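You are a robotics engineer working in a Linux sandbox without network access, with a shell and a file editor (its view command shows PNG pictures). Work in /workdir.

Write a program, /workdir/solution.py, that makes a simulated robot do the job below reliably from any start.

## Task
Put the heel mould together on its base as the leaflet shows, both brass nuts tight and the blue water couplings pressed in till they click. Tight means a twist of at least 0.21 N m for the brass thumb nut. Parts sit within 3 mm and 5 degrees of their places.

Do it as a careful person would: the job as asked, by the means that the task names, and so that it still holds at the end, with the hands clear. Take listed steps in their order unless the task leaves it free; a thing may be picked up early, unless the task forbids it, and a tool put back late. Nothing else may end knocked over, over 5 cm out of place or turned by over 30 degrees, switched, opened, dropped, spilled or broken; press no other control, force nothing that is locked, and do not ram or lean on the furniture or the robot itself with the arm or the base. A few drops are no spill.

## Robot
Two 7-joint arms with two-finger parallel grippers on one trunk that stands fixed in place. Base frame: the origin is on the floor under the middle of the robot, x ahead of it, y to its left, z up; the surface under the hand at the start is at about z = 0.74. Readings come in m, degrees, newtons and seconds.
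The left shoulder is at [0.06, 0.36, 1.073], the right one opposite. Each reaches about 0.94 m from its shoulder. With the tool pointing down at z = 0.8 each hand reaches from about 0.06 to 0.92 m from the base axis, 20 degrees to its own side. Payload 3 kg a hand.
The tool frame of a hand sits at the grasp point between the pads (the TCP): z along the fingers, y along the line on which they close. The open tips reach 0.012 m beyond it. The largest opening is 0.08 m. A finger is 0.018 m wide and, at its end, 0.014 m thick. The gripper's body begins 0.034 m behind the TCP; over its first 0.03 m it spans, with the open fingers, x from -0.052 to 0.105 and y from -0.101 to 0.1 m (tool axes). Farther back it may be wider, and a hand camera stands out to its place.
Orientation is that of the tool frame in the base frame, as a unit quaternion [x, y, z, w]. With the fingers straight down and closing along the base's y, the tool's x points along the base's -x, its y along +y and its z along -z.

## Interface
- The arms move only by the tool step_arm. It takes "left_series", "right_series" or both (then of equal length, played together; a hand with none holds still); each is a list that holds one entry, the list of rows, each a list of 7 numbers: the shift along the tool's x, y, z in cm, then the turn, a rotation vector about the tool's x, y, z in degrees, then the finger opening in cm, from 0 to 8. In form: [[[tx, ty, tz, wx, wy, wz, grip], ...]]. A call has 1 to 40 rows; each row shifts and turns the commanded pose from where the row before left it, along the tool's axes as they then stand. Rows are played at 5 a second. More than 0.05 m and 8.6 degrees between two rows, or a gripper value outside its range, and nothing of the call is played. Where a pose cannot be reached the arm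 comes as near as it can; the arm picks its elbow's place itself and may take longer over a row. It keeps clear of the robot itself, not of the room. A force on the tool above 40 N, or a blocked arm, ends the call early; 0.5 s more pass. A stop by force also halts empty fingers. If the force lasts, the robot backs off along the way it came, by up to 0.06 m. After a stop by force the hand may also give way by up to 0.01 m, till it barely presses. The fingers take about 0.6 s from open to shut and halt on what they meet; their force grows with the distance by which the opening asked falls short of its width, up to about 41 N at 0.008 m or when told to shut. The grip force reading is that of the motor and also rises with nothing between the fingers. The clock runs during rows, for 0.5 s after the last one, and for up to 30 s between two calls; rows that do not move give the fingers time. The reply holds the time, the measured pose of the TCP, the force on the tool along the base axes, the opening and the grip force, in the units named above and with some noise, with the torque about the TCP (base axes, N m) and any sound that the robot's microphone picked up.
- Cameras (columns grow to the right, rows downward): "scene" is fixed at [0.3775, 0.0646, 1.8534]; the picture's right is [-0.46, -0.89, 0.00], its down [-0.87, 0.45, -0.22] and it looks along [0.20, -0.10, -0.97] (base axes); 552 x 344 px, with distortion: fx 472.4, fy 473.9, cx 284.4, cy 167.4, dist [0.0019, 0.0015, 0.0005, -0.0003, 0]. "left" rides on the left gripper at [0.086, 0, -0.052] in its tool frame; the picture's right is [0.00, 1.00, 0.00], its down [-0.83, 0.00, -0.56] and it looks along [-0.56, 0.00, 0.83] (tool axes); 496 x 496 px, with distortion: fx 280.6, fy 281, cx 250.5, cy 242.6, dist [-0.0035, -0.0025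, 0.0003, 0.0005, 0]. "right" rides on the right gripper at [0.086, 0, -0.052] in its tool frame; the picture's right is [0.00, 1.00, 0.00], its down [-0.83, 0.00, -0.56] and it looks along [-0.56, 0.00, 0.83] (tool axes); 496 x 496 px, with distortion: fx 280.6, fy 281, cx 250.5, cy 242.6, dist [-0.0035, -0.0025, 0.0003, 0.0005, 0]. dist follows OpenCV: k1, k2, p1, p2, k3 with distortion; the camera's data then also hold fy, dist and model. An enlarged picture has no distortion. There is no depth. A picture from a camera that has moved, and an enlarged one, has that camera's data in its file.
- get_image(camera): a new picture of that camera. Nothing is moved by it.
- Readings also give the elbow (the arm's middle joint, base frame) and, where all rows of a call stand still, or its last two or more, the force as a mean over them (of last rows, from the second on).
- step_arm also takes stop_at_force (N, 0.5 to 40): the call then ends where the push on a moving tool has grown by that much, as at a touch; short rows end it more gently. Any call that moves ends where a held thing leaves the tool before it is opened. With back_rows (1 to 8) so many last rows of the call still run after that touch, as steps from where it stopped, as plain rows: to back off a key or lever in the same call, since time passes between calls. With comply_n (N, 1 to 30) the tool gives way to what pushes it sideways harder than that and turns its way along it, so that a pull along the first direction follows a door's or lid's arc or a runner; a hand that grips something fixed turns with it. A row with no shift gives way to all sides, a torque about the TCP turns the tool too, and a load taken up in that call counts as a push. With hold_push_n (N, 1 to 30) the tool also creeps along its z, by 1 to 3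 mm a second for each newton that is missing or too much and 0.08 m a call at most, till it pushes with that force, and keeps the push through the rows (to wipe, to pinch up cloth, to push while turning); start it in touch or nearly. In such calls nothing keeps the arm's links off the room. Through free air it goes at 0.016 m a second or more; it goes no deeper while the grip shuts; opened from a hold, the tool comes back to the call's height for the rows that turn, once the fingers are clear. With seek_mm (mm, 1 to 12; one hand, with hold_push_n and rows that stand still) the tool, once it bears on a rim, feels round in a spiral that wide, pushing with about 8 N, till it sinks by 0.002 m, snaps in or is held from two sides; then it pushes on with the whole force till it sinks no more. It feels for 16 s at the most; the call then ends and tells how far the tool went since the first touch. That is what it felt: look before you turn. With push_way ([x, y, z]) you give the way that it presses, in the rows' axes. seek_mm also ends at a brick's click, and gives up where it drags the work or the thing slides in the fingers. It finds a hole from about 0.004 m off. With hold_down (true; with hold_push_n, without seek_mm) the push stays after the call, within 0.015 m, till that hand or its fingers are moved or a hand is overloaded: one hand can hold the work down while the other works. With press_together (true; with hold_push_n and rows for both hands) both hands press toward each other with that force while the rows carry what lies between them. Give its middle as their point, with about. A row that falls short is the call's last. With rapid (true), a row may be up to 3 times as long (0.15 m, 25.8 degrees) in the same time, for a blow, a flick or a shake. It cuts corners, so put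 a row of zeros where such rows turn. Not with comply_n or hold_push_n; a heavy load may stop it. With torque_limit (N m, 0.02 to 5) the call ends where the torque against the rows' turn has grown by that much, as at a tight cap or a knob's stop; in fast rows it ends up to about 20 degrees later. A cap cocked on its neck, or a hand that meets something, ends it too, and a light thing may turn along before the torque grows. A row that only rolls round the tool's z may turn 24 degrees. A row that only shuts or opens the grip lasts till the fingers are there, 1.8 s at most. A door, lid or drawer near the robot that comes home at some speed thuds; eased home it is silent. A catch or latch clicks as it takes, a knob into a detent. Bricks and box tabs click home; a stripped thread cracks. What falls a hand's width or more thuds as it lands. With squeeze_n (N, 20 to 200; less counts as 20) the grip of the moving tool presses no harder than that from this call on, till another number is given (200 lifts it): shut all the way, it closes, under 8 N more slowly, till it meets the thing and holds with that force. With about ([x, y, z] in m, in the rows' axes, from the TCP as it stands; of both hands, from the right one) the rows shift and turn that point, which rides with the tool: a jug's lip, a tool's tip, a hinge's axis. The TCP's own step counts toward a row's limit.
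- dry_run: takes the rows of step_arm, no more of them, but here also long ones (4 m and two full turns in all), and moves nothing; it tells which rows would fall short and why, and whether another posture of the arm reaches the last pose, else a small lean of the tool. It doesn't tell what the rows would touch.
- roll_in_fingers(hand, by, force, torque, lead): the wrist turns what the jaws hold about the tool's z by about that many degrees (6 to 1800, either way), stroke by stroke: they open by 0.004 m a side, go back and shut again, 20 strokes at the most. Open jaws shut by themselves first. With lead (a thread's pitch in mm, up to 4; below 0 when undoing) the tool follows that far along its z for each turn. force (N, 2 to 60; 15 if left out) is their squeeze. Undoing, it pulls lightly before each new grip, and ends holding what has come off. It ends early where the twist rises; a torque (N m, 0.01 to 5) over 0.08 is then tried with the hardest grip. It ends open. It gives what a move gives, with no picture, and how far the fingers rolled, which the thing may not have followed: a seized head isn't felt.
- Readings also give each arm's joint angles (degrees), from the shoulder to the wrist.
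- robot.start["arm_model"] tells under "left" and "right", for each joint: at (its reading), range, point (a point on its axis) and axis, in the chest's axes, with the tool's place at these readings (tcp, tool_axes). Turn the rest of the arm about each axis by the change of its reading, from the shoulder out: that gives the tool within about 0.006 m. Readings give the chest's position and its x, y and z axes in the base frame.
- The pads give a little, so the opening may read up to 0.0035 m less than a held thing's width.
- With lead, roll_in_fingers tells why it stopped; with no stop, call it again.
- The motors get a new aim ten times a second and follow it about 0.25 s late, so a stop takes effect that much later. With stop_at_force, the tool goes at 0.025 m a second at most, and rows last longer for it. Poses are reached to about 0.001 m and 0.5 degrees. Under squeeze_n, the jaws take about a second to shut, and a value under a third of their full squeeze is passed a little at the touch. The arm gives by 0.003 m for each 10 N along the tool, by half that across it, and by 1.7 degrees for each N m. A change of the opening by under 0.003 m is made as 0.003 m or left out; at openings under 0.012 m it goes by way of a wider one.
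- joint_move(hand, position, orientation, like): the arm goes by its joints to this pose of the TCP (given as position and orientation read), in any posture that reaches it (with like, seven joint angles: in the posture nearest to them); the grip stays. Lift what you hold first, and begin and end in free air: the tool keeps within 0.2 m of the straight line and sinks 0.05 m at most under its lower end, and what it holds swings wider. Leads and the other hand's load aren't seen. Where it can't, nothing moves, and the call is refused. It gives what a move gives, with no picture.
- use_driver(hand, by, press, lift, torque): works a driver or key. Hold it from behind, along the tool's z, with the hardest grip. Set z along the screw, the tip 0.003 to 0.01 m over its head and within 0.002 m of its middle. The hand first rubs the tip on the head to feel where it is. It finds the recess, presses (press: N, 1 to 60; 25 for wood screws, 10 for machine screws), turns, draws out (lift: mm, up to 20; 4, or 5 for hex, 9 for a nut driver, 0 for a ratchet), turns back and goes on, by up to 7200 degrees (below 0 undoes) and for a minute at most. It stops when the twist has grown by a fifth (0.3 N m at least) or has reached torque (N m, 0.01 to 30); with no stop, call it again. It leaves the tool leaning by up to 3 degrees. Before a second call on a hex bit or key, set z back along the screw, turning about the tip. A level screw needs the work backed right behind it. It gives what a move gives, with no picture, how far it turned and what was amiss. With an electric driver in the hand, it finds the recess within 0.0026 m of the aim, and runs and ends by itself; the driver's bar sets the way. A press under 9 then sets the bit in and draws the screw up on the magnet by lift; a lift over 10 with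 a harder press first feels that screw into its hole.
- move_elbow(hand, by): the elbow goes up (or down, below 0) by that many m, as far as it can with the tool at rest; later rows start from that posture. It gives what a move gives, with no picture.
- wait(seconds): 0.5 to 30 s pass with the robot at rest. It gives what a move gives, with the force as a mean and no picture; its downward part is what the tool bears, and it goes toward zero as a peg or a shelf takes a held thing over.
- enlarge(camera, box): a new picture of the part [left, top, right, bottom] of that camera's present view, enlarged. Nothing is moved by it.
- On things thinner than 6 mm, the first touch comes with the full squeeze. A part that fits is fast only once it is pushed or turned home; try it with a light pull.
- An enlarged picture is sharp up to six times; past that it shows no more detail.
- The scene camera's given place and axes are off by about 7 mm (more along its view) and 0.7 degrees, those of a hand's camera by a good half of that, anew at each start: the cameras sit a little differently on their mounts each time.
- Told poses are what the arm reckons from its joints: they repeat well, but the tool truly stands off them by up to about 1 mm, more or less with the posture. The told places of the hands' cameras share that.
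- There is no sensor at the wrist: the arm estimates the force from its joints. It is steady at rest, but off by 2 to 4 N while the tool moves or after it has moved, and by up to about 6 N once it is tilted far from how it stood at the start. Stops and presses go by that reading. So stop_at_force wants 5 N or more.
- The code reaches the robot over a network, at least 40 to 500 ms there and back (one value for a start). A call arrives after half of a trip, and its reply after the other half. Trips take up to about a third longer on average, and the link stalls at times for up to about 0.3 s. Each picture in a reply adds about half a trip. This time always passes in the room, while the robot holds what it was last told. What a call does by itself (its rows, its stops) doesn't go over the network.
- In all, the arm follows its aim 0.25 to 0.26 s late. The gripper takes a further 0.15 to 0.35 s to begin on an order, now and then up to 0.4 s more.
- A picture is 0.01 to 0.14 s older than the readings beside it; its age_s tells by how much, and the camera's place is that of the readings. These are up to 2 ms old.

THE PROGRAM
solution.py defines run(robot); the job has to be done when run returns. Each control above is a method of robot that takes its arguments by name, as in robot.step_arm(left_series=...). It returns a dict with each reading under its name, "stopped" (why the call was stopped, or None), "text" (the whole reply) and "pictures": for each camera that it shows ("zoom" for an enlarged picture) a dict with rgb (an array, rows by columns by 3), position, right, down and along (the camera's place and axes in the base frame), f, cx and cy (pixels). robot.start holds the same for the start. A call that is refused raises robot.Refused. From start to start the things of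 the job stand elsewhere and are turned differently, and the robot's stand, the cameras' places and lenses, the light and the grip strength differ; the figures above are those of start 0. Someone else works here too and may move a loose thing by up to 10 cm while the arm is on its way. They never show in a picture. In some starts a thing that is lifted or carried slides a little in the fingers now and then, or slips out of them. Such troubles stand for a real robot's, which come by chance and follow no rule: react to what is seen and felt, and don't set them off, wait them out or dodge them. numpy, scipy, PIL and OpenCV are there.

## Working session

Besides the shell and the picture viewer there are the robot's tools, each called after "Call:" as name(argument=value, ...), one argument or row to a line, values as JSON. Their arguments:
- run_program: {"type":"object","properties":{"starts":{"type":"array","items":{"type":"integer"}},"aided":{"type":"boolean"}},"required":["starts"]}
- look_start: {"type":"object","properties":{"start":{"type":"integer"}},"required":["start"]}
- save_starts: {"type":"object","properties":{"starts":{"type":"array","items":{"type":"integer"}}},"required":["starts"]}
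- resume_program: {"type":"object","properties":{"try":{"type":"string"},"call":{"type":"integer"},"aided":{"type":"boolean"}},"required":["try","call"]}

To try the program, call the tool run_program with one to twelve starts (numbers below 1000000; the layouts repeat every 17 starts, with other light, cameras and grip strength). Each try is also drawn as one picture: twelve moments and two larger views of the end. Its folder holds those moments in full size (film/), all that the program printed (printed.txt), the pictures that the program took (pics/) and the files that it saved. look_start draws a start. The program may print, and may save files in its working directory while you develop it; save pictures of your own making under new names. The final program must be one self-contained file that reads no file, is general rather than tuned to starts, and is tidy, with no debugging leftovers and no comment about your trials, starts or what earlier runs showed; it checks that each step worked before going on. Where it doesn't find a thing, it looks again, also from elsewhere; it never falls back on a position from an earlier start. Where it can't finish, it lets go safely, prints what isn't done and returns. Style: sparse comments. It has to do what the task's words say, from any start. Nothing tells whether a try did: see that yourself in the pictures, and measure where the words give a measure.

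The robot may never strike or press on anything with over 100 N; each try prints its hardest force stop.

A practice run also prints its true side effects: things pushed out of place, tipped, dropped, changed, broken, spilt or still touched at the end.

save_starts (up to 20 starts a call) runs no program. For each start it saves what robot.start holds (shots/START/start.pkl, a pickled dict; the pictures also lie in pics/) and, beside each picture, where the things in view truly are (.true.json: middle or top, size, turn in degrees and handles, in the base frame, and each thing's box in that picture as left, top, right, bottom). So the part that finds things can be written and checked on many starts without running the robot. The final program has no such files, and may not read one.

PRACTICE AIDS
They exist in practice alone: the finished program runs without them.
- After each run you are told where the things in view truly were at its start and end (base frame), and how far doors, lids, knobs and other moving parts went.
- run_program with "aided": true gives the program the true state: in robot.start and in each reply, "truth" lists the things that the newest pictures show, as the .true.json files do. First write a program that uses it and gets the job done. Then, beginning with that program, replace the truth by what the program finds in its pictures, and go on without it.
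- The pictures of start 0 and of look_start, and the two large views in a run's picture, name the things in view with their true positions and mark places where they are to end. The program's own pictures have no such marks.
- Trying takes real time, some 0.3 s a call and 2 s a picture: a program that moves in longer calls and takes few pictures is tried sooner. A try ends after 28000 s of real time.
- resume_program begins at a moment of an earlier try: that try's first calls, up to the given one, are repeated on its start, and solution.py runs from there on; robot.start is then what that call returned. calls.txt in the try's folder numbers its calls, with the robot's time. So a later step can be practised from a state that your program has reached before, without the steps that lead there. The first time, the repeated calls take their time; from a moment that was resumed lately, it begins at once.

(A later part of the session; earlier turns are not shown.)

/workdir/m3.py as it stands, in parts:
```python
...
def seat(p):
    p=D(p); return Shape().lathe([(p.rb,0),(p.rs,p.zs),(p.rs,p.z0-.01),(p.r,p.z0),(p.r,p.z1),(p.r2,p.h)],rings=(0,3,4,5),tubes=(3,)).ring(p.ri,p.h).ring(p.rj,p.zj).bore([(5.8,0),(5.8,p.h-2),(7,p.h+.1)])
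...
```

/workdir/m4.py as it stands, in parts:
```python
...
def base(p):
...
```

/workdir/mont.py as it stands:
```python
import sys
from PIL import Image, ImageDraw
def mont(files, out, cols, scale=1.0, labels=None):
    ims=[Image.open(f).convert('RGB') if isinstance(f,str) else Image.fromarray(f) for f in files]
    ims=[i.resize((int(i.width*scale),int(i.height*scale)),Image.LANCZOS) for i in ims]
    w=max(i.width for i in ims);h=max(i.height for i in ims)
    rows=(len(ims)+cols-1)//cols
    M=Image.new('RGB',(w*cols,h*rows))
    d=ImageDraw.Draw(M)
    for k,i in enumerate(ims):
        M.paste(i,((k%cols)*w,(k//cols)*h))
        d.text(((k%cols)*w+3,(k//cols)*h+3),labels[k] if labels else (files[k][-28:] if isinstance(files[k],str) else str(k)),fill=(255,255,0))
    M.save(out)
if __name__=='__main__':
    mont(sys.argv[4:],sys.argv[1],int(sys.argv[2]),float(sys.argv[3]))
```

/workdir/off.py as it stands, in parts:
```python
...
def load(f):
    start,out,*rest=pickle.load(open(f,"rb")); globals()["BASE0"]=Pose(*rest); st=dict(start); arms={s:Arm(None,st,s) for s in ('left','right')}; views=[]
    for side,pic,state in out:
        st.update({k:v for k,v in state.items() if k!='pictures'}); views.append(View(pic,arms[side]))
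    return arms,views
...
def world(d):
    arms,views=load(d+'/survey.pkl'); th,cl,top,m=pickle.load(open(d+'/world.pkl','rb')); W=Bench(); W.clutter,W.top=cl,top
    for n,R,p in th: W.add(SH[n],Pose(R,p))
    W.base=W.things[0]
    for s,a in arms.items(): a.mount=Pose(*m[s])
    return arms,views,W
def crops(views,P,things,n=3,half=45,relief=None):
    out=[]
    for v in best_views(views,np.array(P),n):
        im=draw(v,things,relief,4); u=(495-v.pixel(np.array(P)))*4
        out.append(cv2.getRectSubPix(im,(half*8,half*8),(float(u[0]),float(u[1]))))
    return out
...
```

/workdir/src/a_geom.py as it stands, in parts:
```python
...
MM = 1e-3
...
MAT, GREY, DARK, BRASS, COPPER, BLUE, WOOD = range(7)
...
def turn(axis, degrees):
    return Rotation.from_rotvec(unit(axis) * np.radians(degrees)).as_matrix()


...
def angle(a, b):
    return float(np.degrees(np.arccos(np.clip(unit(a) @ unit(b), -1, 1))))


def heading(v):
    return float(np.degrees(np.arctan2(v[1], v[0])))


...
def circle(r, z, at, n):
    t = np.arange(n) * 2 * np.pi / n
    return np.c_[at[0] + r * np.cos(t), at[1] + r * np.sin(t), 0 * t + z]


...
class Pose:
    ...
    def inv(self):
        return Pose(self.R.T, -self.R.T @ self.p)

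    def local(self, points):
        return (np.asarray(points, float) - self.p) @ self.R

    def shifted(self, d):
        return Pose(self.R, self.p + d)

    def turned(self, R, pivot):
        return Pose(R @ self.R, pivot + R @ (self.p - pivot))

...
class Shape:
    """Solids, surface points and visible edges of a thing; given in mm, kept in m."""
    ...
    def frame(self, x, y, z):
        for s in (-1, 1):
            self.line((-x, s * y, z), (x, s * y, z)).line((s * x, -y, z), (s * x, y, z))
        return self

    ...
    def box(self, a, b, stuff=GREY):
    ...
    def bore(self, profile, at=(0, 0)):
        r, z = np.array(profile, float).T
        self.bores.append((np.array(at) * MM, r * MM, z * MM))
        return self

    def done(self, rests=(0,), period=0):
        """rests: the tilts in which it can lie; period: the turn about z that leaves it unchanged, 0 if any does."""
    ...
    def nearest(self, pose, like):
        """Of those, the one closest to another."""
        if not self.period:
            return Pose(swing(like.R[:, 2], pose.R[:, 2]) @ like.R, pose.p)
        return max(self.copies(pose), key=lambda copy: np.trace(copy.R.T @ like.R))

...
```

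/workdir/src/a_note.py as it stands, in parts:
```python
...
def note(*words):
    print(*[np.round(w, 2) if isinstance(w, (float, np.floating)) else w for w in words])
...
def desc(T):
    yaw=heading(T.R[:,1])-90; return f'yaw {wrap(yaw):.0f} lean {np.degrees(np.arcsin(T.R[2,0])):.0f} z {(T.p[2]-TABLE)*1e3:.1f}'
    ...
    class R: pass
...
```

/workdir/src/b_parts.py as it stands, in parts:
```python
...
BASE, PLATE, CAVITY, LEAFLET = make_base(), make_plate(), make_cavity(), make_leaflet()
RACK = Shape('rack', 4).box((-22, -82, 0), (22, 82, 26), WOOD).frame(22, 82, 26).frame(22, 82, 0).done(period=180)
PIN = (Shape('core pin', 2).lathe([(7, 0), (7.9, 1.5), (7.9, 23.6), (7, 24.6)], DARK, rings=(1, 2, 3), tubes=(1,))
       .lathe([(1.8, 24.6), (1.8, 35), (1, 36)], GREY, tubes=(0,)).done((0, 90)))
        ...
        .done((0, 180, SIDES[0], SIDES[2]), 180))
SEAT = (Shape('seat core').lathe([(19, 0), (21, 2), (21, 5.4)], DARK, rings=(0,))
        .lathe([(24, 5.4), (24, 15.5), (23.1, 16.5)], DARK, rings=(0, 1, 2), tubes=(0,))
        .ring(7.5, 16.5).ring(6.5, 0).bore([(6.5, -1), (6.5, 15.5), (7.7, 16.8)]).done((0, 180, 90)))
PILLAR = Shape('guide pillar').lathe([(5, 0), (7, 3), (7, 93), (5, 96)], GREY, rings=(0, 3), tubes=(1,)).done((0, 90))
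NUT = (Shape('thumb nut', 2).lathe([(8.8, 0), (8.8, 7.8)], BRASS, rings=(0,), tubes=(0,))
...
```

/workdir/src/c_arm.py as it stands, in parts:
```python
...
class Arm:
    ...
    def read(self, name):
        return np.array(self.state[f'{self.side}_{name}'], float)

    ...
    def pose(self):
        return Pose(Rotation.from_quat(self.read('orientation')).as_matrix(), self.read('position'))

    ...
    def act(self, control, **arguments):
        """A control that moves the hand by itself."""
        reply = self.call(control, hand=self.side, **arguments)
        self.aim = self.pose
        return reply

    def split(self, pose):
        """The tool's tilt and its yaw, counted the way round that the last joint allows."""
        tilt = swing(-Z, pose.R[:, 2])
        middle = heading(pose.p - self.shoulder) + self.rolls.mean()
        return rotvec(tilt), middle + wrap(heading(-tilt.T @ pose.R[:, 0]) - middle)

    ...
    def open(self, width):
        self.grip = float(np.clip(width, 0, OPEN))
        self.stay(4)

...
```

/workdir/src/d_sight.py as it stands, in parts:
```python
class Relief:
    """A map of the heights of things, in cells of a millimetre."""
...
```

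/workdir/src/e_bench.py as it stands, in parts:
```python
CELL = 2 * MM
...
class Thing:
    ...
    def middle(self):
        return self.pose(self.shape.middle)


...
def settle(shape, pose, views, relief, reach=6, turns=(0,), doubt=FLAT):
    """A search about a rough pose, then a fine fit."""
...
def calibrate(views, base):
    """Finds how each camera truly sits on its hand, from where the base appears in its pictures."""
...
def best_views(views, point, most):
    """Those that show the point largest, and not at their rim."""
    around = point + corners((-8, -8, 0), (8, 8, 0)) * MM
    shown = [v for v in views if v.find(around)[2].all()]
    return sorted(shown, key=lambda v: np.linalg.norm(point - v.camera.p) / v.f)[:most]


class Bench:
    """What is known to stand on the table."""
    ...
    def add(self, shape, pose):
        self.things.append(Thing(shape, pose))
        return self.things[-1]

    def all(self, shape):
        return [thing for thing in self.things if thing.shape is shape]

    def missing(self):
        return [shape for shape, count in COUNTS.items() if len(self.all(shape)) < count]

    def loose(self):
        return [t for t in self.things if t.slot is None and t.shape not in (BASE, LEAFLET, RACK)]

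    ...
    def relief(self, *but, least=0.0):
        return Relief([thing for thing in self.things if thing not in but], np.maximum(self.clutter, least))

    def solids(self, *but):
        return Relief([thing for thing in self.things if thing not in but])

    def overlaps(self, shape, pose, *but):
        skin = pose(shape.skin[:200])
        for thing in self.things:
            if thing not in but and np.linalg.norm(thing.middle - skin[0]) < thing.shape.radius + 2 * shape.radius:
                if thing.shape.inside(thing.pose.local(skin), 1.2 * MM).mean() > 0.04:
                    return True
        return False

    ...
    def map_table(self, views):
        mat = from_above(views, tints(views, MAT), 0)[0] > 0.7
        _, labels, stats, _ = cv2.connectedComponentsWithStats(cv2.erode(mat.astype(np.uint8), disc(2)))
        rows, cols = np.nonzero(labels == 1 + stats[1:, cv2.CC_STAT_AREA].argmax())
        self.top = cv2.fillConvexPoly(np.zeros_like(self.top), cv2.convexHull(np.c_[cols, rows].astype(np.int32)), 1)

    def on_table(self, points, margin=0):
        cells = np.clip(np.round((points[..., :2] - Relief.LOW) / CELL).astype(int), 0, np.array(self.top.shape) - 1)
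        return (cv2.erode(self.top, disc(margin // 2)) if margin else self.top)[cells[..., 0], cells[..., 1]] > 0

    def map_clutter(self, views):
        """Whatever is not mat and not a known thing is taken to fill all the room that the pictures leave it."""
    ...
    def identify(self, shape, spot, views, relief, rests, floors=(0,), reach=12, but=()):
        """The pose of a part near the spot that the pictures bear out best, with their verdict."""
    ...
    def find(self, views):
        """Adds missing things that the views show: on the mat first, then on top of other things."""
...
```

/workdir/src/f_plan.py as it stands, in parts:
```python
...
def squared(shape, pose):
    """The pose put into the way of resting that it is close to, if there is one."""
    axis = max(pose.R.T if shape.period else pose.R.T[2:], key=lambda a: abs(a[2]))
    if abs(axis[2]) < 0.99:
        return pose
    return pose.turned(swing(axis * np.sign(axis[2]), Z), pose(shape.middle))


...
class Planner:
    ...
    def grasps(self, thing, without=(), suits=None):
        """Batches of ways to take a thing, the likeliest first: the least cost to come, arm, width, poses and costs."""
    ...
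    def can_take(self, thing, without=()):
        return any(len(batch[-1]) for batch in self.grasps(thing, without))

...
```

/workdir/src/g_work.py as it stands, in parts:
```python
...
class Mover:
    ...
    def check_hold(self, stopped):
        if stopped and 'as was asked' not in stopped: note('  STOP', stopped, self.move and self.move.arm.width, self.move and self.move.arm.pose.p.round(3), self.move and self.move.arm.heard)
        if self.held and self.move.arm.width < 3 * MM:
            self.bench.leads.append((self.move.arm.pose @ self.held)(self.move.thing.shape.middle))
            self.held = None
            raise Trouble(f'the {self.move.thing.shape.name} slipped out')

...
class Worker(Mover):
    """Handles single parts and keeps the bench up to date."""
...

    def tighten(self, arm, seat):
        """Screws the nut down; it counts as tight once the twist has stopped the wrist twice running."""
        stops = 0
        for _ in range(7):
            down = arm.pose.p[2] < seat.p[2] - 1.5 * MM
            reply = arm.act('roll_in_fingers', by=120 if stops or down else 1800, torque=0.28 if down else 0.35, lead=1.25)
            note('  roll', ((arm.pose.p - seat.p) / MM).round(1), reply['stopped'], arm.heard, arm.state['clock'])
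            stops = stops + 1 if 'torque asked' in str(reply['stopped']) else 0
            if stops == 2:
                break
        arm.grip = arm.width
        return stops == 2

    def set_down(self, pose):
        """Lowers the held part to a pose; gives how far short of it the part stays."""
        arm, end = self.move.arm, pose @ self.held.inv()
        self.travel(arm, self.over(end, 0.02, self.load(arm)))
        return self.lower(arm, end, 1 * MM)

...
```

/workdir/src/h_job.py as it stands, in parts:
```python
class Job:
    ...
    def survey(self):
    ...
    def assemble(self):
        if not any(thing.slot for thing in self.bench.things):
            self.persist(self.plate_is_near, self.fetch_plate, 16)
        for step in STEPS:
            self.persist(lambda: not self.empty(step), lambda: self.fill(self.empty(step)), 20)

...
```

View /workdir/v/a.png

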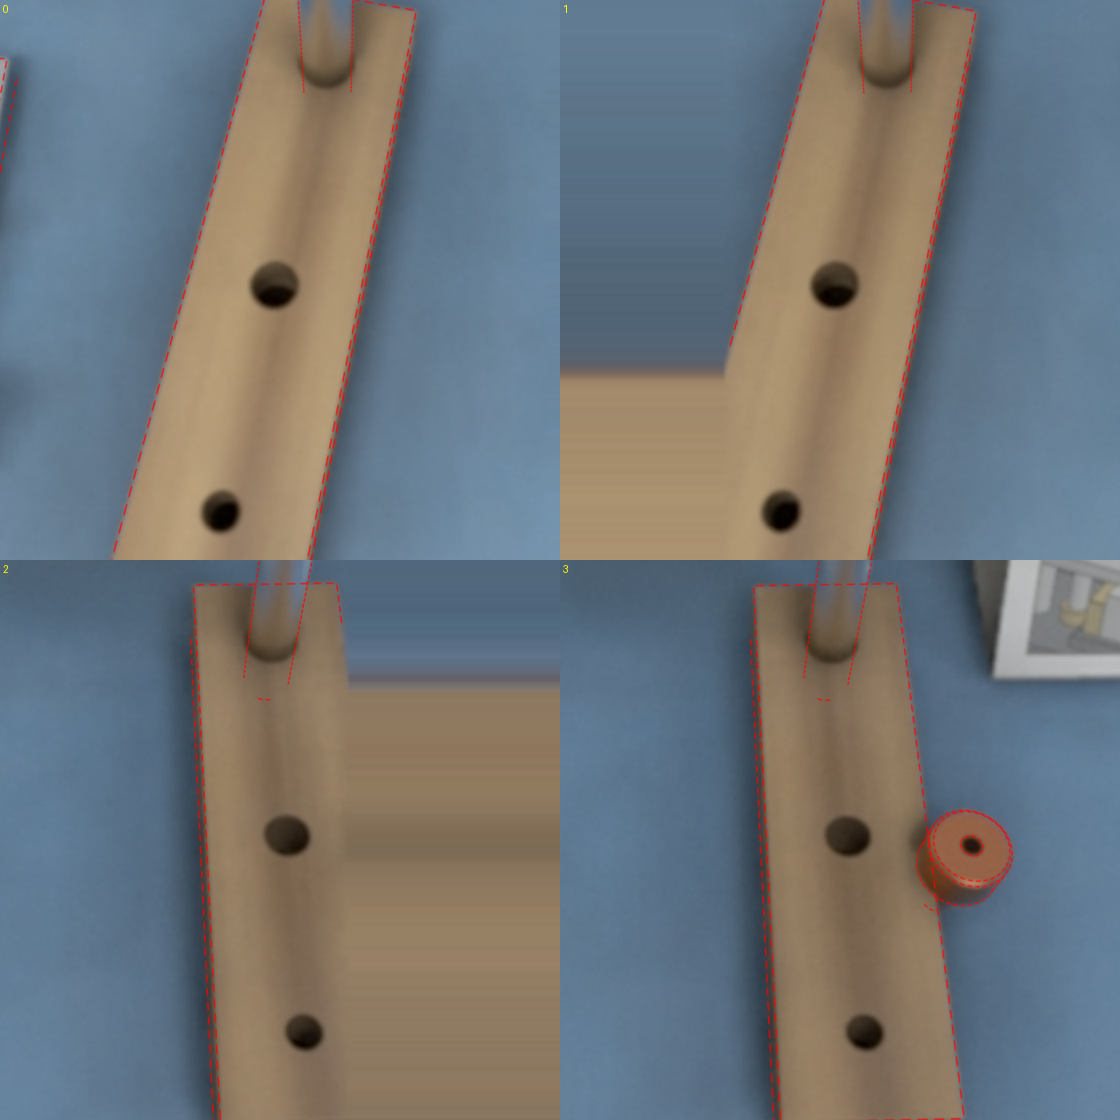

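```bash
cd /workdir && python3 - <<'E'
import re
def sub(f,a,b):
    s=open(f).read(); assert s.count(a)==1,(f,a,s.count(a)); open(f,'w').write(s.replace(a,b))
sub('src/e_bench.py',"""        skin = pose(shape.skin[:200])
""","""        skin = pose(shape.skin[:200] - 1.4 * MM * shape.normals[:200])
""")
sub('src/e_bench.py',"thing.pose.local(skin), 1.2 * MM).mean()","thing.pose.local(skin)).mean()")
sub('src/b_parts.py',"""RACK = Shape('rack', 4).box((-22, -82, 0), (22, 82, 26), WOOD).frame(22, 82, 26).frame(22, 82, 0).done(period=180)
""","""RACK = (Shape('rack', 4).box((-22, -82, 0), (22, 82, 26), WOOD).frame(22, 82, 26).frame(22, 82, 0)
        .bore([(7.6, 4), (7.6, 27)], (0, -60)).bore([(7.6, 4), (7.6, 27)], (0, 60)).bore([(6, 4), (6, 27)]).done(period=180))
""")
s=open('src/g_work.py').read()
i,j=s.index('    def tighten'),s.index('    def set_down')
s=s[:i]+'''    def tighten(self, arm, seat):
        """Screws the nut down; it is tight once the twist has stopped the wrist, and at once stops it again."""
        stops = 0
        for _ in range(6):
            reply = arm.act('roll_in_fingers', by=1800, force=60, torque=0.3, lead=1.25)
            note('  roll', ((arm.pose.p - seat.p) / MM).round(1), reply['stopped'], arm.heard, arm.state['clock'])
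            stops = stops * (reply['fingers rolled'] < 120) + 1 if 'torque asked' in str(reply['stopped']) else 0
            if stops == 2:
                break
        arm.grip = arm.width
        return stops == 2

'''+s[j:]
open('src/g_work.py','w').write(s)
sub('src/g_work.py',"if self.held and self.move.arm.width < 3 * MM:","if self.held and ('left the tool' in str(stopped) or self.move.arm.width < 3 * MM):")
E
cat > sim.py <<'E'
exec(open('off.py').read())
def simulate(d,prep=None):
    arms,v,W=world(d); job=Job.__new__(Job); job.arms=list(arms.values()); job.bench=W; job.planner=Planner(W,job.arms); job.worker=K=Worker(W,job.arms); job.sweeps=0
    lost=[]; T=[time.time()]; _lose=W.lose
    def lose(t): lost.append(t); _lose(t)
    W.lose=lose
    def dt(): a=time.time()-T[0]; T[0]=time.time(); return f'{a:.0f}s'
    def transfer(m):
        t,g=m.thing,m.goal
        if g.slot is None or m.cost>3.5: print(t.shape.name,t.middle.round(3)[:2],int(angle(t.pose.R[:,2],Z)),'>',g.slot.name[-8:] if g.slot else (g.pose.p.round(2)[:2],int(angle(g.settled.R[:,2],Z))),m.arm.side,round(m.cost,1),desc(m.grasp),'>',desc(g.pose@squared(t.shape,t.pose).inv()@m.grasp),dt())
        dt(); t.pose,t.slot,t.done=g.settled,g.slot,g.slot is not None
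    def pull(pl,u):
        B=W.base.pose; print('pull',u.arm.side,round(u.cost,1),u.opening,desc(u.start),round(np.linalg.norm(u.start.p-u.end.p),3),dt())
        q=B.inv()@PLATE.nearest(pl.pose,B); al=B.local(u.start.p)[1]-q.p[1]
        if abs(al)<u.opening/2-.005: q=Pose(np.eye(3),(0.095,q.p[1],0))
        else:
            dd=np.linalg.norm(u.start.p-u.end.p)-.005; lever=.143+abs(al)-u.opening/2-.007
            q=q.turned(turn(Z,np.sign(al)*np.degrees(dd/lever)),q((0,-np.sign(al)*.143,0)))
        pl.pose=B@q
    def search(shape):
        print('SEARCH',shape.name); W.leads=[]
        if not lost or len(job.log)>2: raise SystemExit
        job.log.append(1); W.things+=lost; lost.clear()
    job.log=[]; K.transfer,K.pull,job.search=transfer,pull,search
    globals()['checkpoint']=lambda j:None
    if prep: prep(job)
    print('---',d,'layout',int(d.split('start')[1])%17,'missing',[s.name for s in W.missing()])
    try: job.assemble(); print('OK')
    except SystemExit: print('STUCK')
    except Trouble as t: print('FAIL',t)
    return job
if __name__=='__main__': simulate(sys.argv[1])
E
cat > all.sh <<'E'
#!/bin/bash
# all.sh script : runs it on the 17 surveyed layouts, two at a time; output in v/o_*.txt
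rm -f v/o_*.txt; ls -d runs/012_start* runs/013_start* | OMP_NUM_THREADS=1 xargs -P2 -I{} sh -c "python3 $1 {} > v/o_\$(basename {}).txt 2>&1"
E
chmod +x all.sh; time ./all.sh sim.py; cat v/o_*.txt | sed 's/array//; s/  */ /g' | cut -c1-150
```

```text
--- runs/012_start34 layout 0 missing []
locking block [0.701 0.086] 0 > (([0.3 , 0.04]), 0) left 2.3 yaw -31 lean 15 z 45.4 > yaw -16 lean 15 z 45.6 1s
core pin [ 0.718 -0.061] 0 > (([0.48, 0.05]), 0) right 1.6 yaw -165 lean 0 z 20.2 > yaw -0 lean -0 z 20.4 1s
pull left -7.7 0.08 yaw -180 lean 30 z 17.8 0.055 1s
cover plate [0.73 0.012] 0 > (([ 0.31, -0.19]), 0) left 2.8 yaw -90 lean 0 z 16.8 > yaw -60 lean 0 z 16.8 0s
cavity block [ 0.5 -0.32] 0 > (([0.48, 0.05]), 0) right 4.7 yaw 42 lean 0 z 56.3 > yaw -3 lean -0 z 56.1 2s
locking block [ 0.702 -0.193] 0 > (([0.32, 0.04]), 0) right 1.6 yaw 147 lean 0 z 38.4 > yaw -3 lean 0 z 38.2 4s
locking block [0.324 0.038] 0 > t +69 mm left 3.7 yaw -93 lean 15 z 39.6 > yaw -90 lean 15 z 59.6 1s
water coupling [0.508 0.162] 89 > (([ 0.42, -0.02]), 89) left 1.0 yaw -36 lean 8 z 17.9 > yaw -21 lean 8 z 17.9 2s
water coupling [0.43 0. ] 89 > t +64 mm left 3.9 yaw 69 lean 35 z 16.3 > yaw -60 lean -55 z 116.7 0s
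water coupling [ 0.736 -0.31 ] 89 > (([ 0.44, -0.02]), 89) right 1.9 yaw -85 lean 8 z 17.8 > yaw 20 lean 8 z 17.9 1s
water coupling [0.43 0. ] 89 > t -64 mm right 3.9 yaw 110 lean 35 z 16.3 > yaw 60 lean -55 z 116.7 0s
OK
--- runs/012_start40 layout 6 missing []
locking block [ 0.741 -0.005] 0 > (([ 0.37, -0.05]), 0) right 1.3 yaw 175 lean 15 z 37.5 > yaw -5 lean 15 z 38.1 2s
pull right -1.8 0.08 yaw 180 lean 25 z 17.6 0.026 1s
cover plate [ 0.781 -0.054] 0 > (([0.33, 0.21]), 0) right 4.2 yaw 90 lean 0 z 16.8 > yaw 75 lean 0 z 16.8 1s
water coupling [0.475 0.192] 89 > t +64 mm left 3.9 yaw 18 lean 35 z 16.3 > yaw -60 lean -55 z 116.7 0s
water coupling [ 0.625 -0.121] 89 > (([0.41, 0. ]), 89) right 7.9 yaw 8 lean -25 z 16.4 > yaw 128 lean -25 z 17.1 2s
water coupling [0.43 0. ] 89 > t -64 mm right 3.9 yaw -7 lean 35 z 16.3 > yaw 60 lean -55 z 116.7 0s
OK
--- runs/012_start42 layout 8 missing []
core pin [ 0.715 -0.075] 0 > (([0.5 , 0.03]), 0) right 1.3 yaw 15 lean 0 z 20.2 > yaw 0 lean -0 z 20.4 1s
core pin [ 0.702 -0.176] 0 > (([ 0.51, -0.06]), 0) right 2.0 yaw -180 lean 0 z 20.3 > yaw 15 lean -0 z 20.4 1s
pull right -7.8 0.08 yaw 0 lean -15 z 16.9 0.053 1s
cover plate [ 0.73 -0.066] 0 > (([0.37, 0.23]), 0) right 4.6 yaw 90 lean 0 z 16.8 > yaw 30 lean 0 z 16.8 0s
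sprue bush [ 0.633 -0.01 ] 0 > (([0.42, 0.08]), 0) right 2.8 yaw 30 lean 0 z 38.2 > yaw -0 lean 0 z 32.0 5s
thumb nut [ 0.427 -0.3 ] 0 > -128 mm left 3.8 yaw 135 lean 0 z 18.8 > yaw -44 lean -0 z 114.7 0s
water coupling [0.599 0.251] 89 > t +64 mm left 4.1 yaw -144 lean 35 z 16.2 > yaw -60 lean -55 z 116.7 0s
water coupling [ 0.678 -0.39 ] 89 > (([ 0.43, -0.02]), 89) right 1.6 yaw 54 lean 25 z 17.6 > yaw -6 lean 25 z 17.6 1s
water coupling [0.43 0. ] 89 > t -64 mm right 3.9 yaw 84 lean 35 z 16.3 > yaw 60 lean -55 z 116.7 0s
OK
--- runs/012_start46 layout 12 missing ['water coupling']
thumb nut [ 0.699 -0.131] 0 > (([0.31, 0.04]), 0) right 1.6 yaw -180 lean 0 z 19.3 > yaw 0 lean -0 z 19.1 1s
pull right -4.2 0.08 yaw 0 lean -15 z 16.9 0.035 1s
cover plate [ 0.731 -0.045] 0 > (([0.35, 0.19]), 0) right 3.1 yaw 90 lean 0 z 16.8 > yaw -150 lean 0 z 16.8 0s
Retrying: no grip is found on the cavity block
SEARCH cavity block
Retrying: no grip is found on the cavity block
SEARCH cavity block
Retrying: no grip is found on the cavity block
SEARCH cavity block
Retrying: no grip is found on the cavity block
SEARCH cavity block
STUCK
--- runs/012_start47 layout 13 missing []
cover plate [0.739 0.106] 0 > (([ 0.29, -0.03]), 0) left 6.7 yaw -84 lean -8 z 18.4 > yaw -84 lean -8 z 18.3 1s
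locking block [0.752 0.287] 0 > (([0.42, 0. ]), 0) left 1.4 yaw 168 lean 0 z 37.5 > yaw 3 lean 0 z 38.2 2s
sprue bush [ 0.521 -0.065] 179 > (([ 0.43, -0.02]), 89) right 4.0 yaw 150 lean 43 z 16.6 > yaw 105 lean -33 z 16.6 7s
sprue bush [0.43 0. ] 89 > t +32 mm left 5.4 yaw 105 lean 30 z 16.3 > yaw -59 lean -60 z 112.4 0s
water coupling [0.444 0.218] 89 > (([0.43, 0.02]), 89) left 1.4 yaw -61 lean 15 z 17.4 > yaw -1 lean 15 z 17.8 2s
water coupling [0.43 0. ] 89 > t +64 mm left 3.9 yaw -91 lean 35 z 16.3 > yaw -60 lean -55 z 116.7 0s
water coupling [ 0.833 -0.267] 89 > (([0.41, 0. ]), 89) right 1.6 yaw 57 lean 0 z 16.6 > yaw -3 lean -0 z 16.9 1s
water coupling [0.43 0. ] 89 > t -64 mm right 3.9 yaw -3 lean 35 z 16.3 > yaw 75 lean -55 z 116.7 0s
OK
--- runs/012_start49 layout 15 missing []
thumb nut [0.697 0.078] 0 > (([ 0.36, -0.06]), 0) left 2.7 yaw -180 lean -8 z 23.9 > yaw 135 lean -8 z 23.6 1s
core pin [ 0.709 -0.065] 0 > (([0.34, 0.09]), 0) right 1.5 yaw -180 lean 0 z 20.5 > yaw 0 lean -0 z 20.4 2s
pull right -7.3 0.08 yaw -180 lean 25 z 17.6 0.05 1s
cover plate [ 0.73 -0.044] 0 > (([0.27, 0.01]), 0) right 5.3 yaw 90 lean 8 z 15.3 > yaw 90 lean 8 z 15.3 0s
locking block [ 0.9 -0.327] 0 > t -69 mm right 7.1 yaw -125 lean 30 z 43.7 > yaw 90 lean 30 z 63.7 0s
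water coupling [ 0.406 -0.224] 179 > (([0.46, 0.01]), 180) right 2.0 yaw 15 lean 15 z 41.1 > yaw 0 lean 15 z 22.2 1s
water coupling [0.495 0.289] 89 > t +64 mm left 3.9 yaw 114 lean 35 z 16.2 > yaw -60 lean -55 z 116.7 0s
water coupling [0.464 0.006] 180 > (([ 0.44, -0.01]), 90) left 3.7 yaw 150 lean -20 z 20.6 > yaw -30 lean 50 z 16.2 16s
water coupling [0.43 0. ] 90 > t -64 mm right 3.9 yaw 150 lean 35 z 16.2 > yaw 60 lean -55 z 116.7 0s
OK
--- runs/013_start18 layout 1 missing []
sprue bush [0.751 0.193] 0 > (([0.32, 0.01]), 0) left 1.5 yaw 15 lean 15 z 31.8 > yaw -15 lean 15 z 31.9 1s
water coupling [ 0.759 -0.024] 89 > (([0.35, 0.14]), 89) right 2.2 yaw 150 lean 0 z 17.1 > yaw 0 lean 0 z 16.9 1s
water coupling [0.78 0.041] 89 > (([ 0.35, -0.12]), 89) left 2.2 yaw 173 lean 8 z 18.1 > yaw 8 lean 8 z 17.9 1s
pull left -6.4 0.08 yaw 180 lean 25 z 17.6 0.051 1s
cover plate [0.78 0.1 ] 0 > (([ 0.41, -0.33]), 0) left 6.5 yaw -90 lean 0 z 16.8 > yaw -75 lean 0 z 16.8 1s
cavity block [ 0.904 -0.255] 0 > (([0.5, 0.1]), 0) right 5.1 yaw -174 lean 20 z 25.8 > yaw -9 lean 20 z 25.9 5s
Retrying: no grip is found on the cavity block
SEARCH cavity block
Retrying: no grip is found on the cavity block
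SEARCH cavity block
Retrying: no grip is found on the cavity block
SEARCH cavity block
Retrying: no grip is found on the cavity block
SEARCH cavity block
STUCK
--- runs/013_start19 layout 2 missing []
core pin [0.806 0.076] 0 > (([0.4, 0. ]), 0) left 1.2 yaw -180 lean 15 z 15.6 > yaw 0 lean 15 z 15.8 1s
Retrying: no grip is found on the cover plate
SEARCH cover plate
Retrying: no grip is found on the cover plate
SEARCH cover plate
Retrying: no grip is found on the cover plate
SEARCH cover plate
Retrying: no grip is found on the cover plate
SEARCH cover plate
STUCK
--- runs/013_start20 layout 3 missing ['water coupling']
locking block [ 0.749 -0.066] 0 > (([0.34, 0.07]), 0) right 1.3 yaw -166 lean 0 z 40.7 > yaw -1 lean 0 z 41.2 2s
pull left -3.8 0.08 yaw -180 lean 25 z 17.6 0.043 1s
cover plate [0.779 0.009] 0 > (([ 0.32, -0.2 ]), 0) left 5.6 yaw -90 lean 0 z 16.8 > yaw -90 lean 0 z 16.8 1s
thumb nut [ 0.706 -0.174] 0 > (([ 0.48, -0.03]), 0) right 1.7 yaw -105 lean 25 z 20.6 > yaw 0 lean 25 z 20.3 1s
water coupling [ 0.764 -0.2 ] 89 > (([ 0.47, -0.01]), 89) right 0.7 yaw 103 lean 0 z 18.0 > yaw 28 lean -0 z 17.9 2s
water coupling [ 0.482 -0.03 ] 89 > t -64 mm right 3.9 yaw -62 lean 35 z 16.3 > yaw 60 lean -55 z 116.7 0s
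SEARCH water coupling
STUCK
--- runs/013_start21 layout 4 missing []
thumb nut [0.753 0.238] 0 > (([0.36, 0.02]), 0) left 1.3 yaw 0 lean 15 z 17.9 > yaw 0 lean 15 z 17.5 1s
sprue bush [ 0.738 -0.005] 0 > (([0.34, 0.16]), 0) right 2.3 yaw 0 lean 0 z 34.7 > yaw 0 lean 0 z 35.0 1s
water coupling [0.757 0.179] 90 > (([ 0.31, -0.13]), 90) left 2.2 yaw -152 lean 0 z 17.3 > yaw -2 lean 0 z 16.9 1s
pull left -7.2 0.08 yaw 180 lean 25 z 17.6 0.053 1s
cover plate [0.78 0.104] 0 > (([ 0.42, -0.3 ]), 0) left 5.5 yaw -90 lean 0 z 16.8 > yaw -75 lean 0 z 16.8 1s
locking block [ 0.578 -0.279] 0 > t -69 mm right 5.1 yaw 63 lean 25 z 48.2 > yaw 90 lean 25 z 68.4 0s
water coupling [ 0.593 -0.058] 89 > t -64 mm right 3.9 yaw 155 lean 35 z 16.3 > yaw 75 lean -55 z 116.7 0s
water coupling [ 0.326 -0.132] 90 > t +64 mm left 4.8 yaw -2 lean 35 z 16.3 > yaw -60 lean -55 z 116.7 0s
OK
--- runs/013_start22 layout 5 missing []
locking block [ 0.702 -0.291] 0 > (([ 0.31, -0.01]), 0) right 1.6 yaw 157 lean 0 z 43.1 > yaw 7 lean 0 z 42.7 2s
pull right -7.7 0.08 yaw -0 lean -15 z 16.9 0.049 1s
cover plate [ 0.731 -0.116] 0 > (([0.37, 0.05]), 0) right 6.3 yaw 90 lean 0 z 16.8 > yaw 90 lean 0 z 16.8 1s
water coupling [0.796 0.197] 89 > t +64 mm left 4.6 yaw 124 lean 35 z 16.2 > yaw -75 lean -55 z 116.7 0s
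water coupling [ 0.777 -0.489] 89 > (([0.42, 0.02]), 89) right 1.5 yaw 37 lean 15 z 18.2 > yaw 22 lean 15 z 17.8 1s
water coupling [0.43 0. ] 89 > t -64 mm right 3.9 yaw -68 lean 35 z 16.3 > yaw 45 lean -55 z 116.7 0s
OK
--- runs/013_start24 layout 7 missing []
sprue bush [ 0.694 -0.097] 0 > (([0.37, 0.15]), 0) right 1.5 yaw 165 lean 0 z 33.7 > yaw 0 lean -0 z 33.5 1s
sprue bush [ 0.711 -0.28 ] 0 > (([0.26, 0.09]), 0) right 2.4 yaw -180 lean 0 z 31.8 > yaw 0 lean 0 z 32.0 2s
pull right -5.8 0.08 yaw 0 lean -15 z 16.9 0.048 1s
cover plate [ 0.729 -0.175] 0 > (([ 0.27, -0.12]), 0) right 3.7 yaw 90 lean 0 z 16.8 > yaw 90 lean 0 z 16.8 0s
core pin [ 0.369 -0.207] 0 > t -32 mm right 3.8 yaw 30 lean 8 z 29.3 > yaw -29 lean 8 z 35.4 3s
Retrying: no grip is found on the cavity block
SEARCH cavity block
Retrying: no grip is found on the cavity block
SEARCH cavity block
Retrying: no grip is found on the cavity block
SEARCH cavity block
Retrying: no grip is found on the cavity block
SEARCH cavity block
STUCK
--- runs/013_start26 layout 9 missing []
locking block [0.693 0.07 ] 0 > (([0.34, 0.03]), 0) left 1.2 yaw 14 lean 0 z 41.3 > yaw -1 lean -0 z 41.2 2s
pull right -4.0 0.08 yaw -180 lean 20 z 17.3 0.035 1s
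cover plate [ 0.729 -0.046] 0 > (([0.31, 0.18]), 0) right 4.2 yaw 90 lean 0 z 16.8 > yaw 60 lean 0 z 16.8 0s
Retrying: no grip is found on the cavity block
SEARCH cavity block
Retrying: no grip is found on the cavity block
SEARCH cavity block
Retrying: no grip is found on the cavity block
SEARCH cavity block
Retrying: no grip is found on the cavity block
SEARCH cavity block
STUCK
--- runs/013_start27 layout 10 missing []
water coupling [ 0.708 -0.066] 89 > (([0.37, 0.02]), 89) right 1.2 yaw -18 lean 8 z 18.0 > yaw 27 lean 8 z 17.9 1s
core pin [0.699 0.035] 0 > (([0.46, 0.04]), 0) left 1.6 yaw 0 lean 0 z 20.2 > yaw 0 lean -0 z 20.4 1s
pull right -4.2 0.08 yaw -180 lean 20 z 17.3 0.035 1s
cover plate [ 0.731 -0.021] 0 > (([0.27, 0.1 ]), 0) right 3.2 yaw 90 lean 0 z 16.8 > yaw 90 lean 0 z 16.8 0s
water coupling [0.38 0.004] 89 > t -64 mm right 3.9 yaw -63 lean 35 z 16.3 > yaw 60 lean -55 z 116.7 0s
water coupling [0.864 0.22 ] 90 > t +64 mm left 4.8 yaw 108 lean 35 z 16.4 > yaw -75 lean -55 z 116.7 0s
OK
--- runs/013_start28 layout 11 missing []
water coupling [0.692 0.097] 89 > (([0.32, 0.01]), 89) left 7.5 yaw -172 lean -8 z 17.3 > yaw -52 lean -8 z 17.4 1s
core pin [ 0.701 -0.076] 0 > (([ 0.42, -0.04]), 0) right 1.8 yaw 15 lean 0 z 20.4 > yaw 15 lean -0 z 20.4 1s
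pull right -6.5 0.08 yaw 0 lean -15 z 16.9 0.045 1s
cover plate [ 0.729 -0.047] 0 > (([0.27, 0.13]), 0) right 4.5 yaw 90 lean 0 z 16.8 > yaw 90 lean 0 z 16.8 1s
water coupling [0.342 0.008] 89 > t +64 mm left 3.9 yaw -7 lean 35 z 16.3 > yaw -60 lean -55 z 116.7 0s
water coupling [ 0.665 -0.411] 89 > (([ 0.45, -0.01]), 89) right 1.4 yaw 76 lean 20 z 16.6 > yaw -29 lean 20 z 16.7 1s
water coupling [0.43 0. ] 89 > t -64 mm right 3.9 yaw 151 lean 35 z 16.3 > yaw 60 lean -55 z 116.7 0s
OK
--- runs/013_start31 layout 14 missing []
cavity block [0.676 0.237] 0 > (([ 0.37, -0.08]), 0) left 1.1 yaw -88 lean 0 z 48.9 > yaw 2 lean -0 z 48.6 2s
water coupling [ 0.7 -0.059] 89 > (([0.39, 0.12]), 89) right 1.7 yaw -10 lean 0 z 18.2 > yaw 5 lean -0 z 17.9 1s
pull left -6.6 0.08 yaw -0 lean -15 z 16.9 0.045 1s
cover plate [0.729 0.106] 0 > (([0.27, 0.04]), 0) left 3.5 yaw -90 lean 15 z 15.2 > yaw -90 lean 15 z 15.2 1s
locking block [0.837 0.358] 0 > t -69 mm left 5.9 yaw 167 lean -8 z 43.7 > yaw -90 lean -8 z 64.1 0s
water coupling [0.388 0.106] 89 > t +64 mm left 3.9 yaw -85 lean 35 z 16.3 > yaw -60 lean -55 z 116.7 0s
water coupling [0.58 0.329] 90 > t -64 mm left 6.5 yaw -109 lean 30 z 16.2 > yaw -60 lean -60 z 116.5 0s
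OK
--- runs/013_start33 layout 16 missing []
water coupling [0.746 0.103] 89 > (([ 0.38, -0.21]), 89) left 6.3 yaw 172 lean 0 z 17.6 > yaw -8 lean 0 z 17.4 1s
pull left -5.0 0.08 yaw 180 lean 25 z 17.6 0.045 1s
cover plate [0.78 0.065] 0 > (([0.33, 0.06]), 0) left 3.3 yaw 90 lean 25 z 16.5 > yaw -90 lean 25 z 16.5 1s
locking block [ 0.651 -0.287] 0 > (([ 0.55, -0.08]), 0) right 3.2 yaw 62 lean 30 z 38.8 > yaw 2 lean 30 z 39.2 2s
water coupling [ 0.372 -0.196] 89 > t +64 mm right 4.5 yaw 127 lean 35 z 16.3 > yaw 75 lean -55 z 116.7 0s
water coupling [ 0.63 -0.145] 89 > (([0.41, 0. ]), 89) right 0.8 yaw 28 lean 0 z 17.0 > yaw -2 lean -0 z 16.9 1s
water coupling [0.43 0. ] 89 > t -64 mm left 3.9 yaw -2 lean 35 z 16.3 > yaw -60 lean -55 z 116.7 0s
OK
real	3m2.571s
user	5m37.167s
sys	0m11.488s
```

```bash
cd /workdir && cat > t10.py <<'E'
import sys
src=open('sim.py').read().replace("if __name__=='__main__': simulate(sys.argv[1])",""); exec(src)
ims=[]
for d in sys.argv[1:]:
    def prep(job):
        def search(shape): raise SystemExit
        job.search=search
        l=job.bench.lose
        def lose(t): job.victim=t; job.bench.leads.append(t.middle)
        job.bench.lose=lose
        def persist(done,step,tries):
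            while not done(): step()
        job.persist=persist
    job=simulate(d,prep); W=job.bench; P=job.planner; t=job.victim
    print('victim',t.middle.round(3),round(heading(t.pose.R[:,0])),P.can_take(t),P.can_take(t,W.loose()),[(x.shape.name,x.middle.round(3)[:2]) for x in W.loose() if x.shape is t.shape])
    for b in P.grasps(t): print('   batch',round(b[0],1),b[1].side,b[2],len(b[3]))
    m=W.relief().map; im=cv2.applyColorMap(np.clip(m*2200,0,255).astype(np.uint8),cv2.COLORMAP_TURBO)[...,::-1].copy(); im[cv2.resize(W.top,m.shape[::-1])==0]//=2
    c=((t.middle[:2]-Relief.LOW)/MM).astype(int); cv2.circle(im,(int(c[1]),int(c[0])),45,(255,255,255),2)
    ims.append(im[100:950,100:1250][::-1,::-1].copy())
mont(ims,'v/a.png',2,0.55)
E
python3 t10.py runs/013_start26 runs/013_start24 runs/012_start46 runs/013_start18 | grep -v '>' | grep -v 'batch.* 0$'
```

```text
--- runs/013_start26 layout 9 missing []
pull right -4.0 0.08 yaw -180 lean 20 z 17.3 0.035 1s
FAIL no grip is found on the cavity block
victim [ 0.478 -0.175  0.766] -12 False True [('cavity block', array([ 0.478, -0.175])), ('cavity block', array([ 0.478, -0.175]))]
--- runs/013_start24 layout 7 missing []
pull right -5.8 0.08 yaw 0 lean -15 z 16.9 0.048 1s
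FAIL no grip is found on the cavity block
victim [ 0.449 -0.072  0.766] -82 False True [('cavity block', array([ 0.449, -0.072])), ('cavity block', array([ 0.449, -0.072]))]
--- runs/012_start46 layout 12 missing ['water coupling']
pull right -4.2 0.08 yaw 0 lean -15 z 16.9 0.035 1s
FAIL no grip is found on the cavity block
victim [ 0.453 -0.335  0.766] -44 False True [('cavity block', array([ 0.453, -0.335])), ('cavity block', array([ 0.453, -0.335]))]
--- runs/013_start18 layout 1 missing []
pull left -6.4 0.08 yaw 180 lean 25 z 17.6 0.051 1s
FAIL no grip is found on the cavity block
victim [ 0.471 -0.025  0.766] -97 False True [('cavity block', array([ 0.471, -0.025])), ('cavity block', array([ 0.471, -0.025]))]
```

View /workdir/v/a.png

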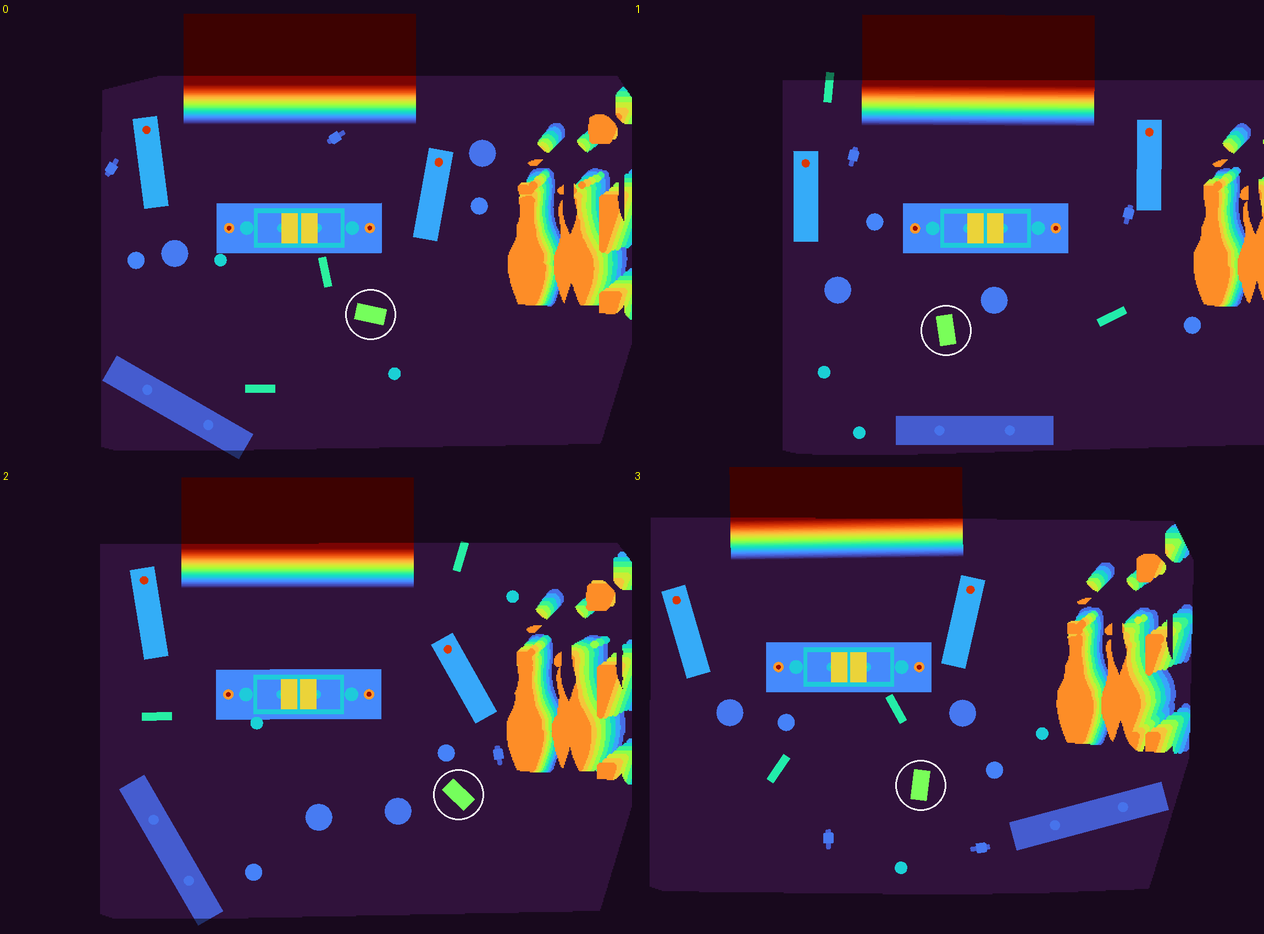

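```bash
cd /workdir && cat > t3.py <<'E'
exec(open('off.py').read())
d=sys.argv[1]; arms,views=load(d+'/survey.pkl'); L=int(d.split('start')[1])%17
LOG=[]; _n=note
def note(*w): LOG.append(w)
t=time.time(); W=Bench(); W.map_table(views)
W.base=W.add(BASE,calibrate(views,BASE0))
W.add(LEAFLET,settle(LEAFLET,W.base.pose.shifted(X*.193),views,W.solids(),30,(-3,0,3)))
W.find(views); W.map_clutter(views)
pickle.dump(([(t.shape.name,t.pose.R,t.pose.p) for t in W.things],W.clutter,W.top,{s:(a.mount.R,a.mount.p) for s,a in arms.items()}),open(d+'/world.pkl','wb'))
truth={}
for f in glob.glob(f'shots/{L}/pics/*.true.json'):
    for x in json.load(open(f))['things']: truth[tuple(x['centre'])]=x['name']
key={'cover plate':'cover plate','core pin':'core pin','cavity block':'cavity','locking block':'locking','seat core':'seat core','guide pillar':'pillar','thumb nut':'thumb nut','sprue bush':'sprue','water coupling':'coupling'}
miss=[(n,c) for c,n in truth.items() if any(k in n for k in key.values()) and not any(key.get(x.shape.name,'@') in n and np.linalg.norm(x.middle-c)<.006 for x in W.things)]
weak=[(w[1],np.round(w[2],3).tolist(),round(w[6],1)) for w in LOG if w[0]=='found' and len(w)>8 and w[6]<3.5]
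print(L,d,f'{time.time()-t:.0f}s','missing',[s.name for s in W.missing()],'unmatched truth',miss,'weak',weak,'hunches',[(round(h[0],1),h[1].name,h[2].round(3).tolist()) for h in W.hunches if h[1] in W.missing()])
E
time ./all.sh t3.py; cat v/o_*.txt | sed 's/np.float64//g' | cut -c1-420
```

```text
0 runs/012_start34 32s missing [] unmatched truth [] weak [] hunches []
6 runs/012_start40 34s missing [] unmatched truth [] weak [('thumb nut', [0.461, 0.058, 0.749], (3.5))] hunches []
8 runs/012_start42 36s missing [] unmatched truth [] weak [] hunches []
12 runs/012_start46 35s missing ['water coupling'] unmatched truth [] weak [] hunches [((2.2), 'water coupling', [0.803, -0.041, 0.749]), ((2.2), 'water coupling', [0.803, -0.041, 0.749])]
13 runs/012_start47 36s missing [] unmatched truth [] weak [('water coupling', [0.834, -0.267, 0.748], (3.0))] hunches []
15 runs/012_start49 35s missing [] unmatched truth [] weak [] hunches []
1 runs/013_start18 34s missing [] unmatched truth [] weak [] hunches []
2 runs/013_start19 32s missing [] unmatched truth [] weak [] hunches []
3 runs/013_start20 35s missing ['water coupling'] unmatched truth [] weak [('water coupling', [0.764, -0.2, 0.749], (2.6))] hunches []
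4 runs/013_start21 33s missing [] unmatched truth [] weak [] hunches []
5 runs/013_start22 32s missing [] unmatched truth [] weak [] hunches []
7 runs/013_start24 39s missing ['cavity block'] unmatched truth [('cavity block', (0.907, -0.435, 0.766))] weak [] hunches [((1.6), 'cavity block', [0.831, -0.705, 0.766]), ((0.9), 'cavity block', [0.525, -0.687, 0.766])]
9 runs/013_start26 50s missing ['cavity block'] unmatched truth [('cavity block', (0.916, -0.327, 0.766))] weak [('water coupling', [0.8, -0.112, 0.748], (3.0))] hunches [((1.7), 'cavity block', [0.832, -0.61, 0.766]), ((1.4), 'cavity block', [0.528, -0.583, 0.754]), ((0.2), 'cavity block', [0.693, -0.554, 0.766])]
10 runs/013_start27 32s missing [] unmatched truth [] weak [] hunches []
11 runs/013_start28 32s missing [] unmatched truth [] weak [] hunches []
14 runs/013_start31 33s missing [] unmatched truth [] weak [] hunches []
16 runs/013_start33 33s missing [] unmatched truth [] weak [] hunches []
real	5m14.590s
user	9m53.438s
sys	0m10.294s
```

```bash
cd /workdir && cat > t10.py <<'E'
exec(open('off.py').read())
ims=[]
for d,p in (('runs/013_start24',(0.907,-0.435,0.766)),('runs/013_start26',(0.916,-0.327,0.766))):
    arms,v,W=world(d); p=np.array(p); r,c=np.nonzero(W.top); print('top x max',Relief.LOW[0]+r.max()*CELL,W.on_table(p),len(best_views(v,p,9)))
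    ve,po=W.identify(CAVITY,p,v,W.solids(),CAVITY.rests[:1]); print(ve,po and po(CAVITY.middle).round(3))
    ims+=(crops(v,p,[(CAVITY,po)] if po else [],3,60)+[np.zeros((480,480,3),np.uint8)]*3)[:3]
mont(ims,'v/a.png',3,0.8)
E
python3 t10.py
```

```text
top x max 0.902 False 0
Verdict(edges=0, colours=0, weight=-9) None
top x max 0.91 False 0
Verdict(edges=0, colours=0, weight=-9) None
```

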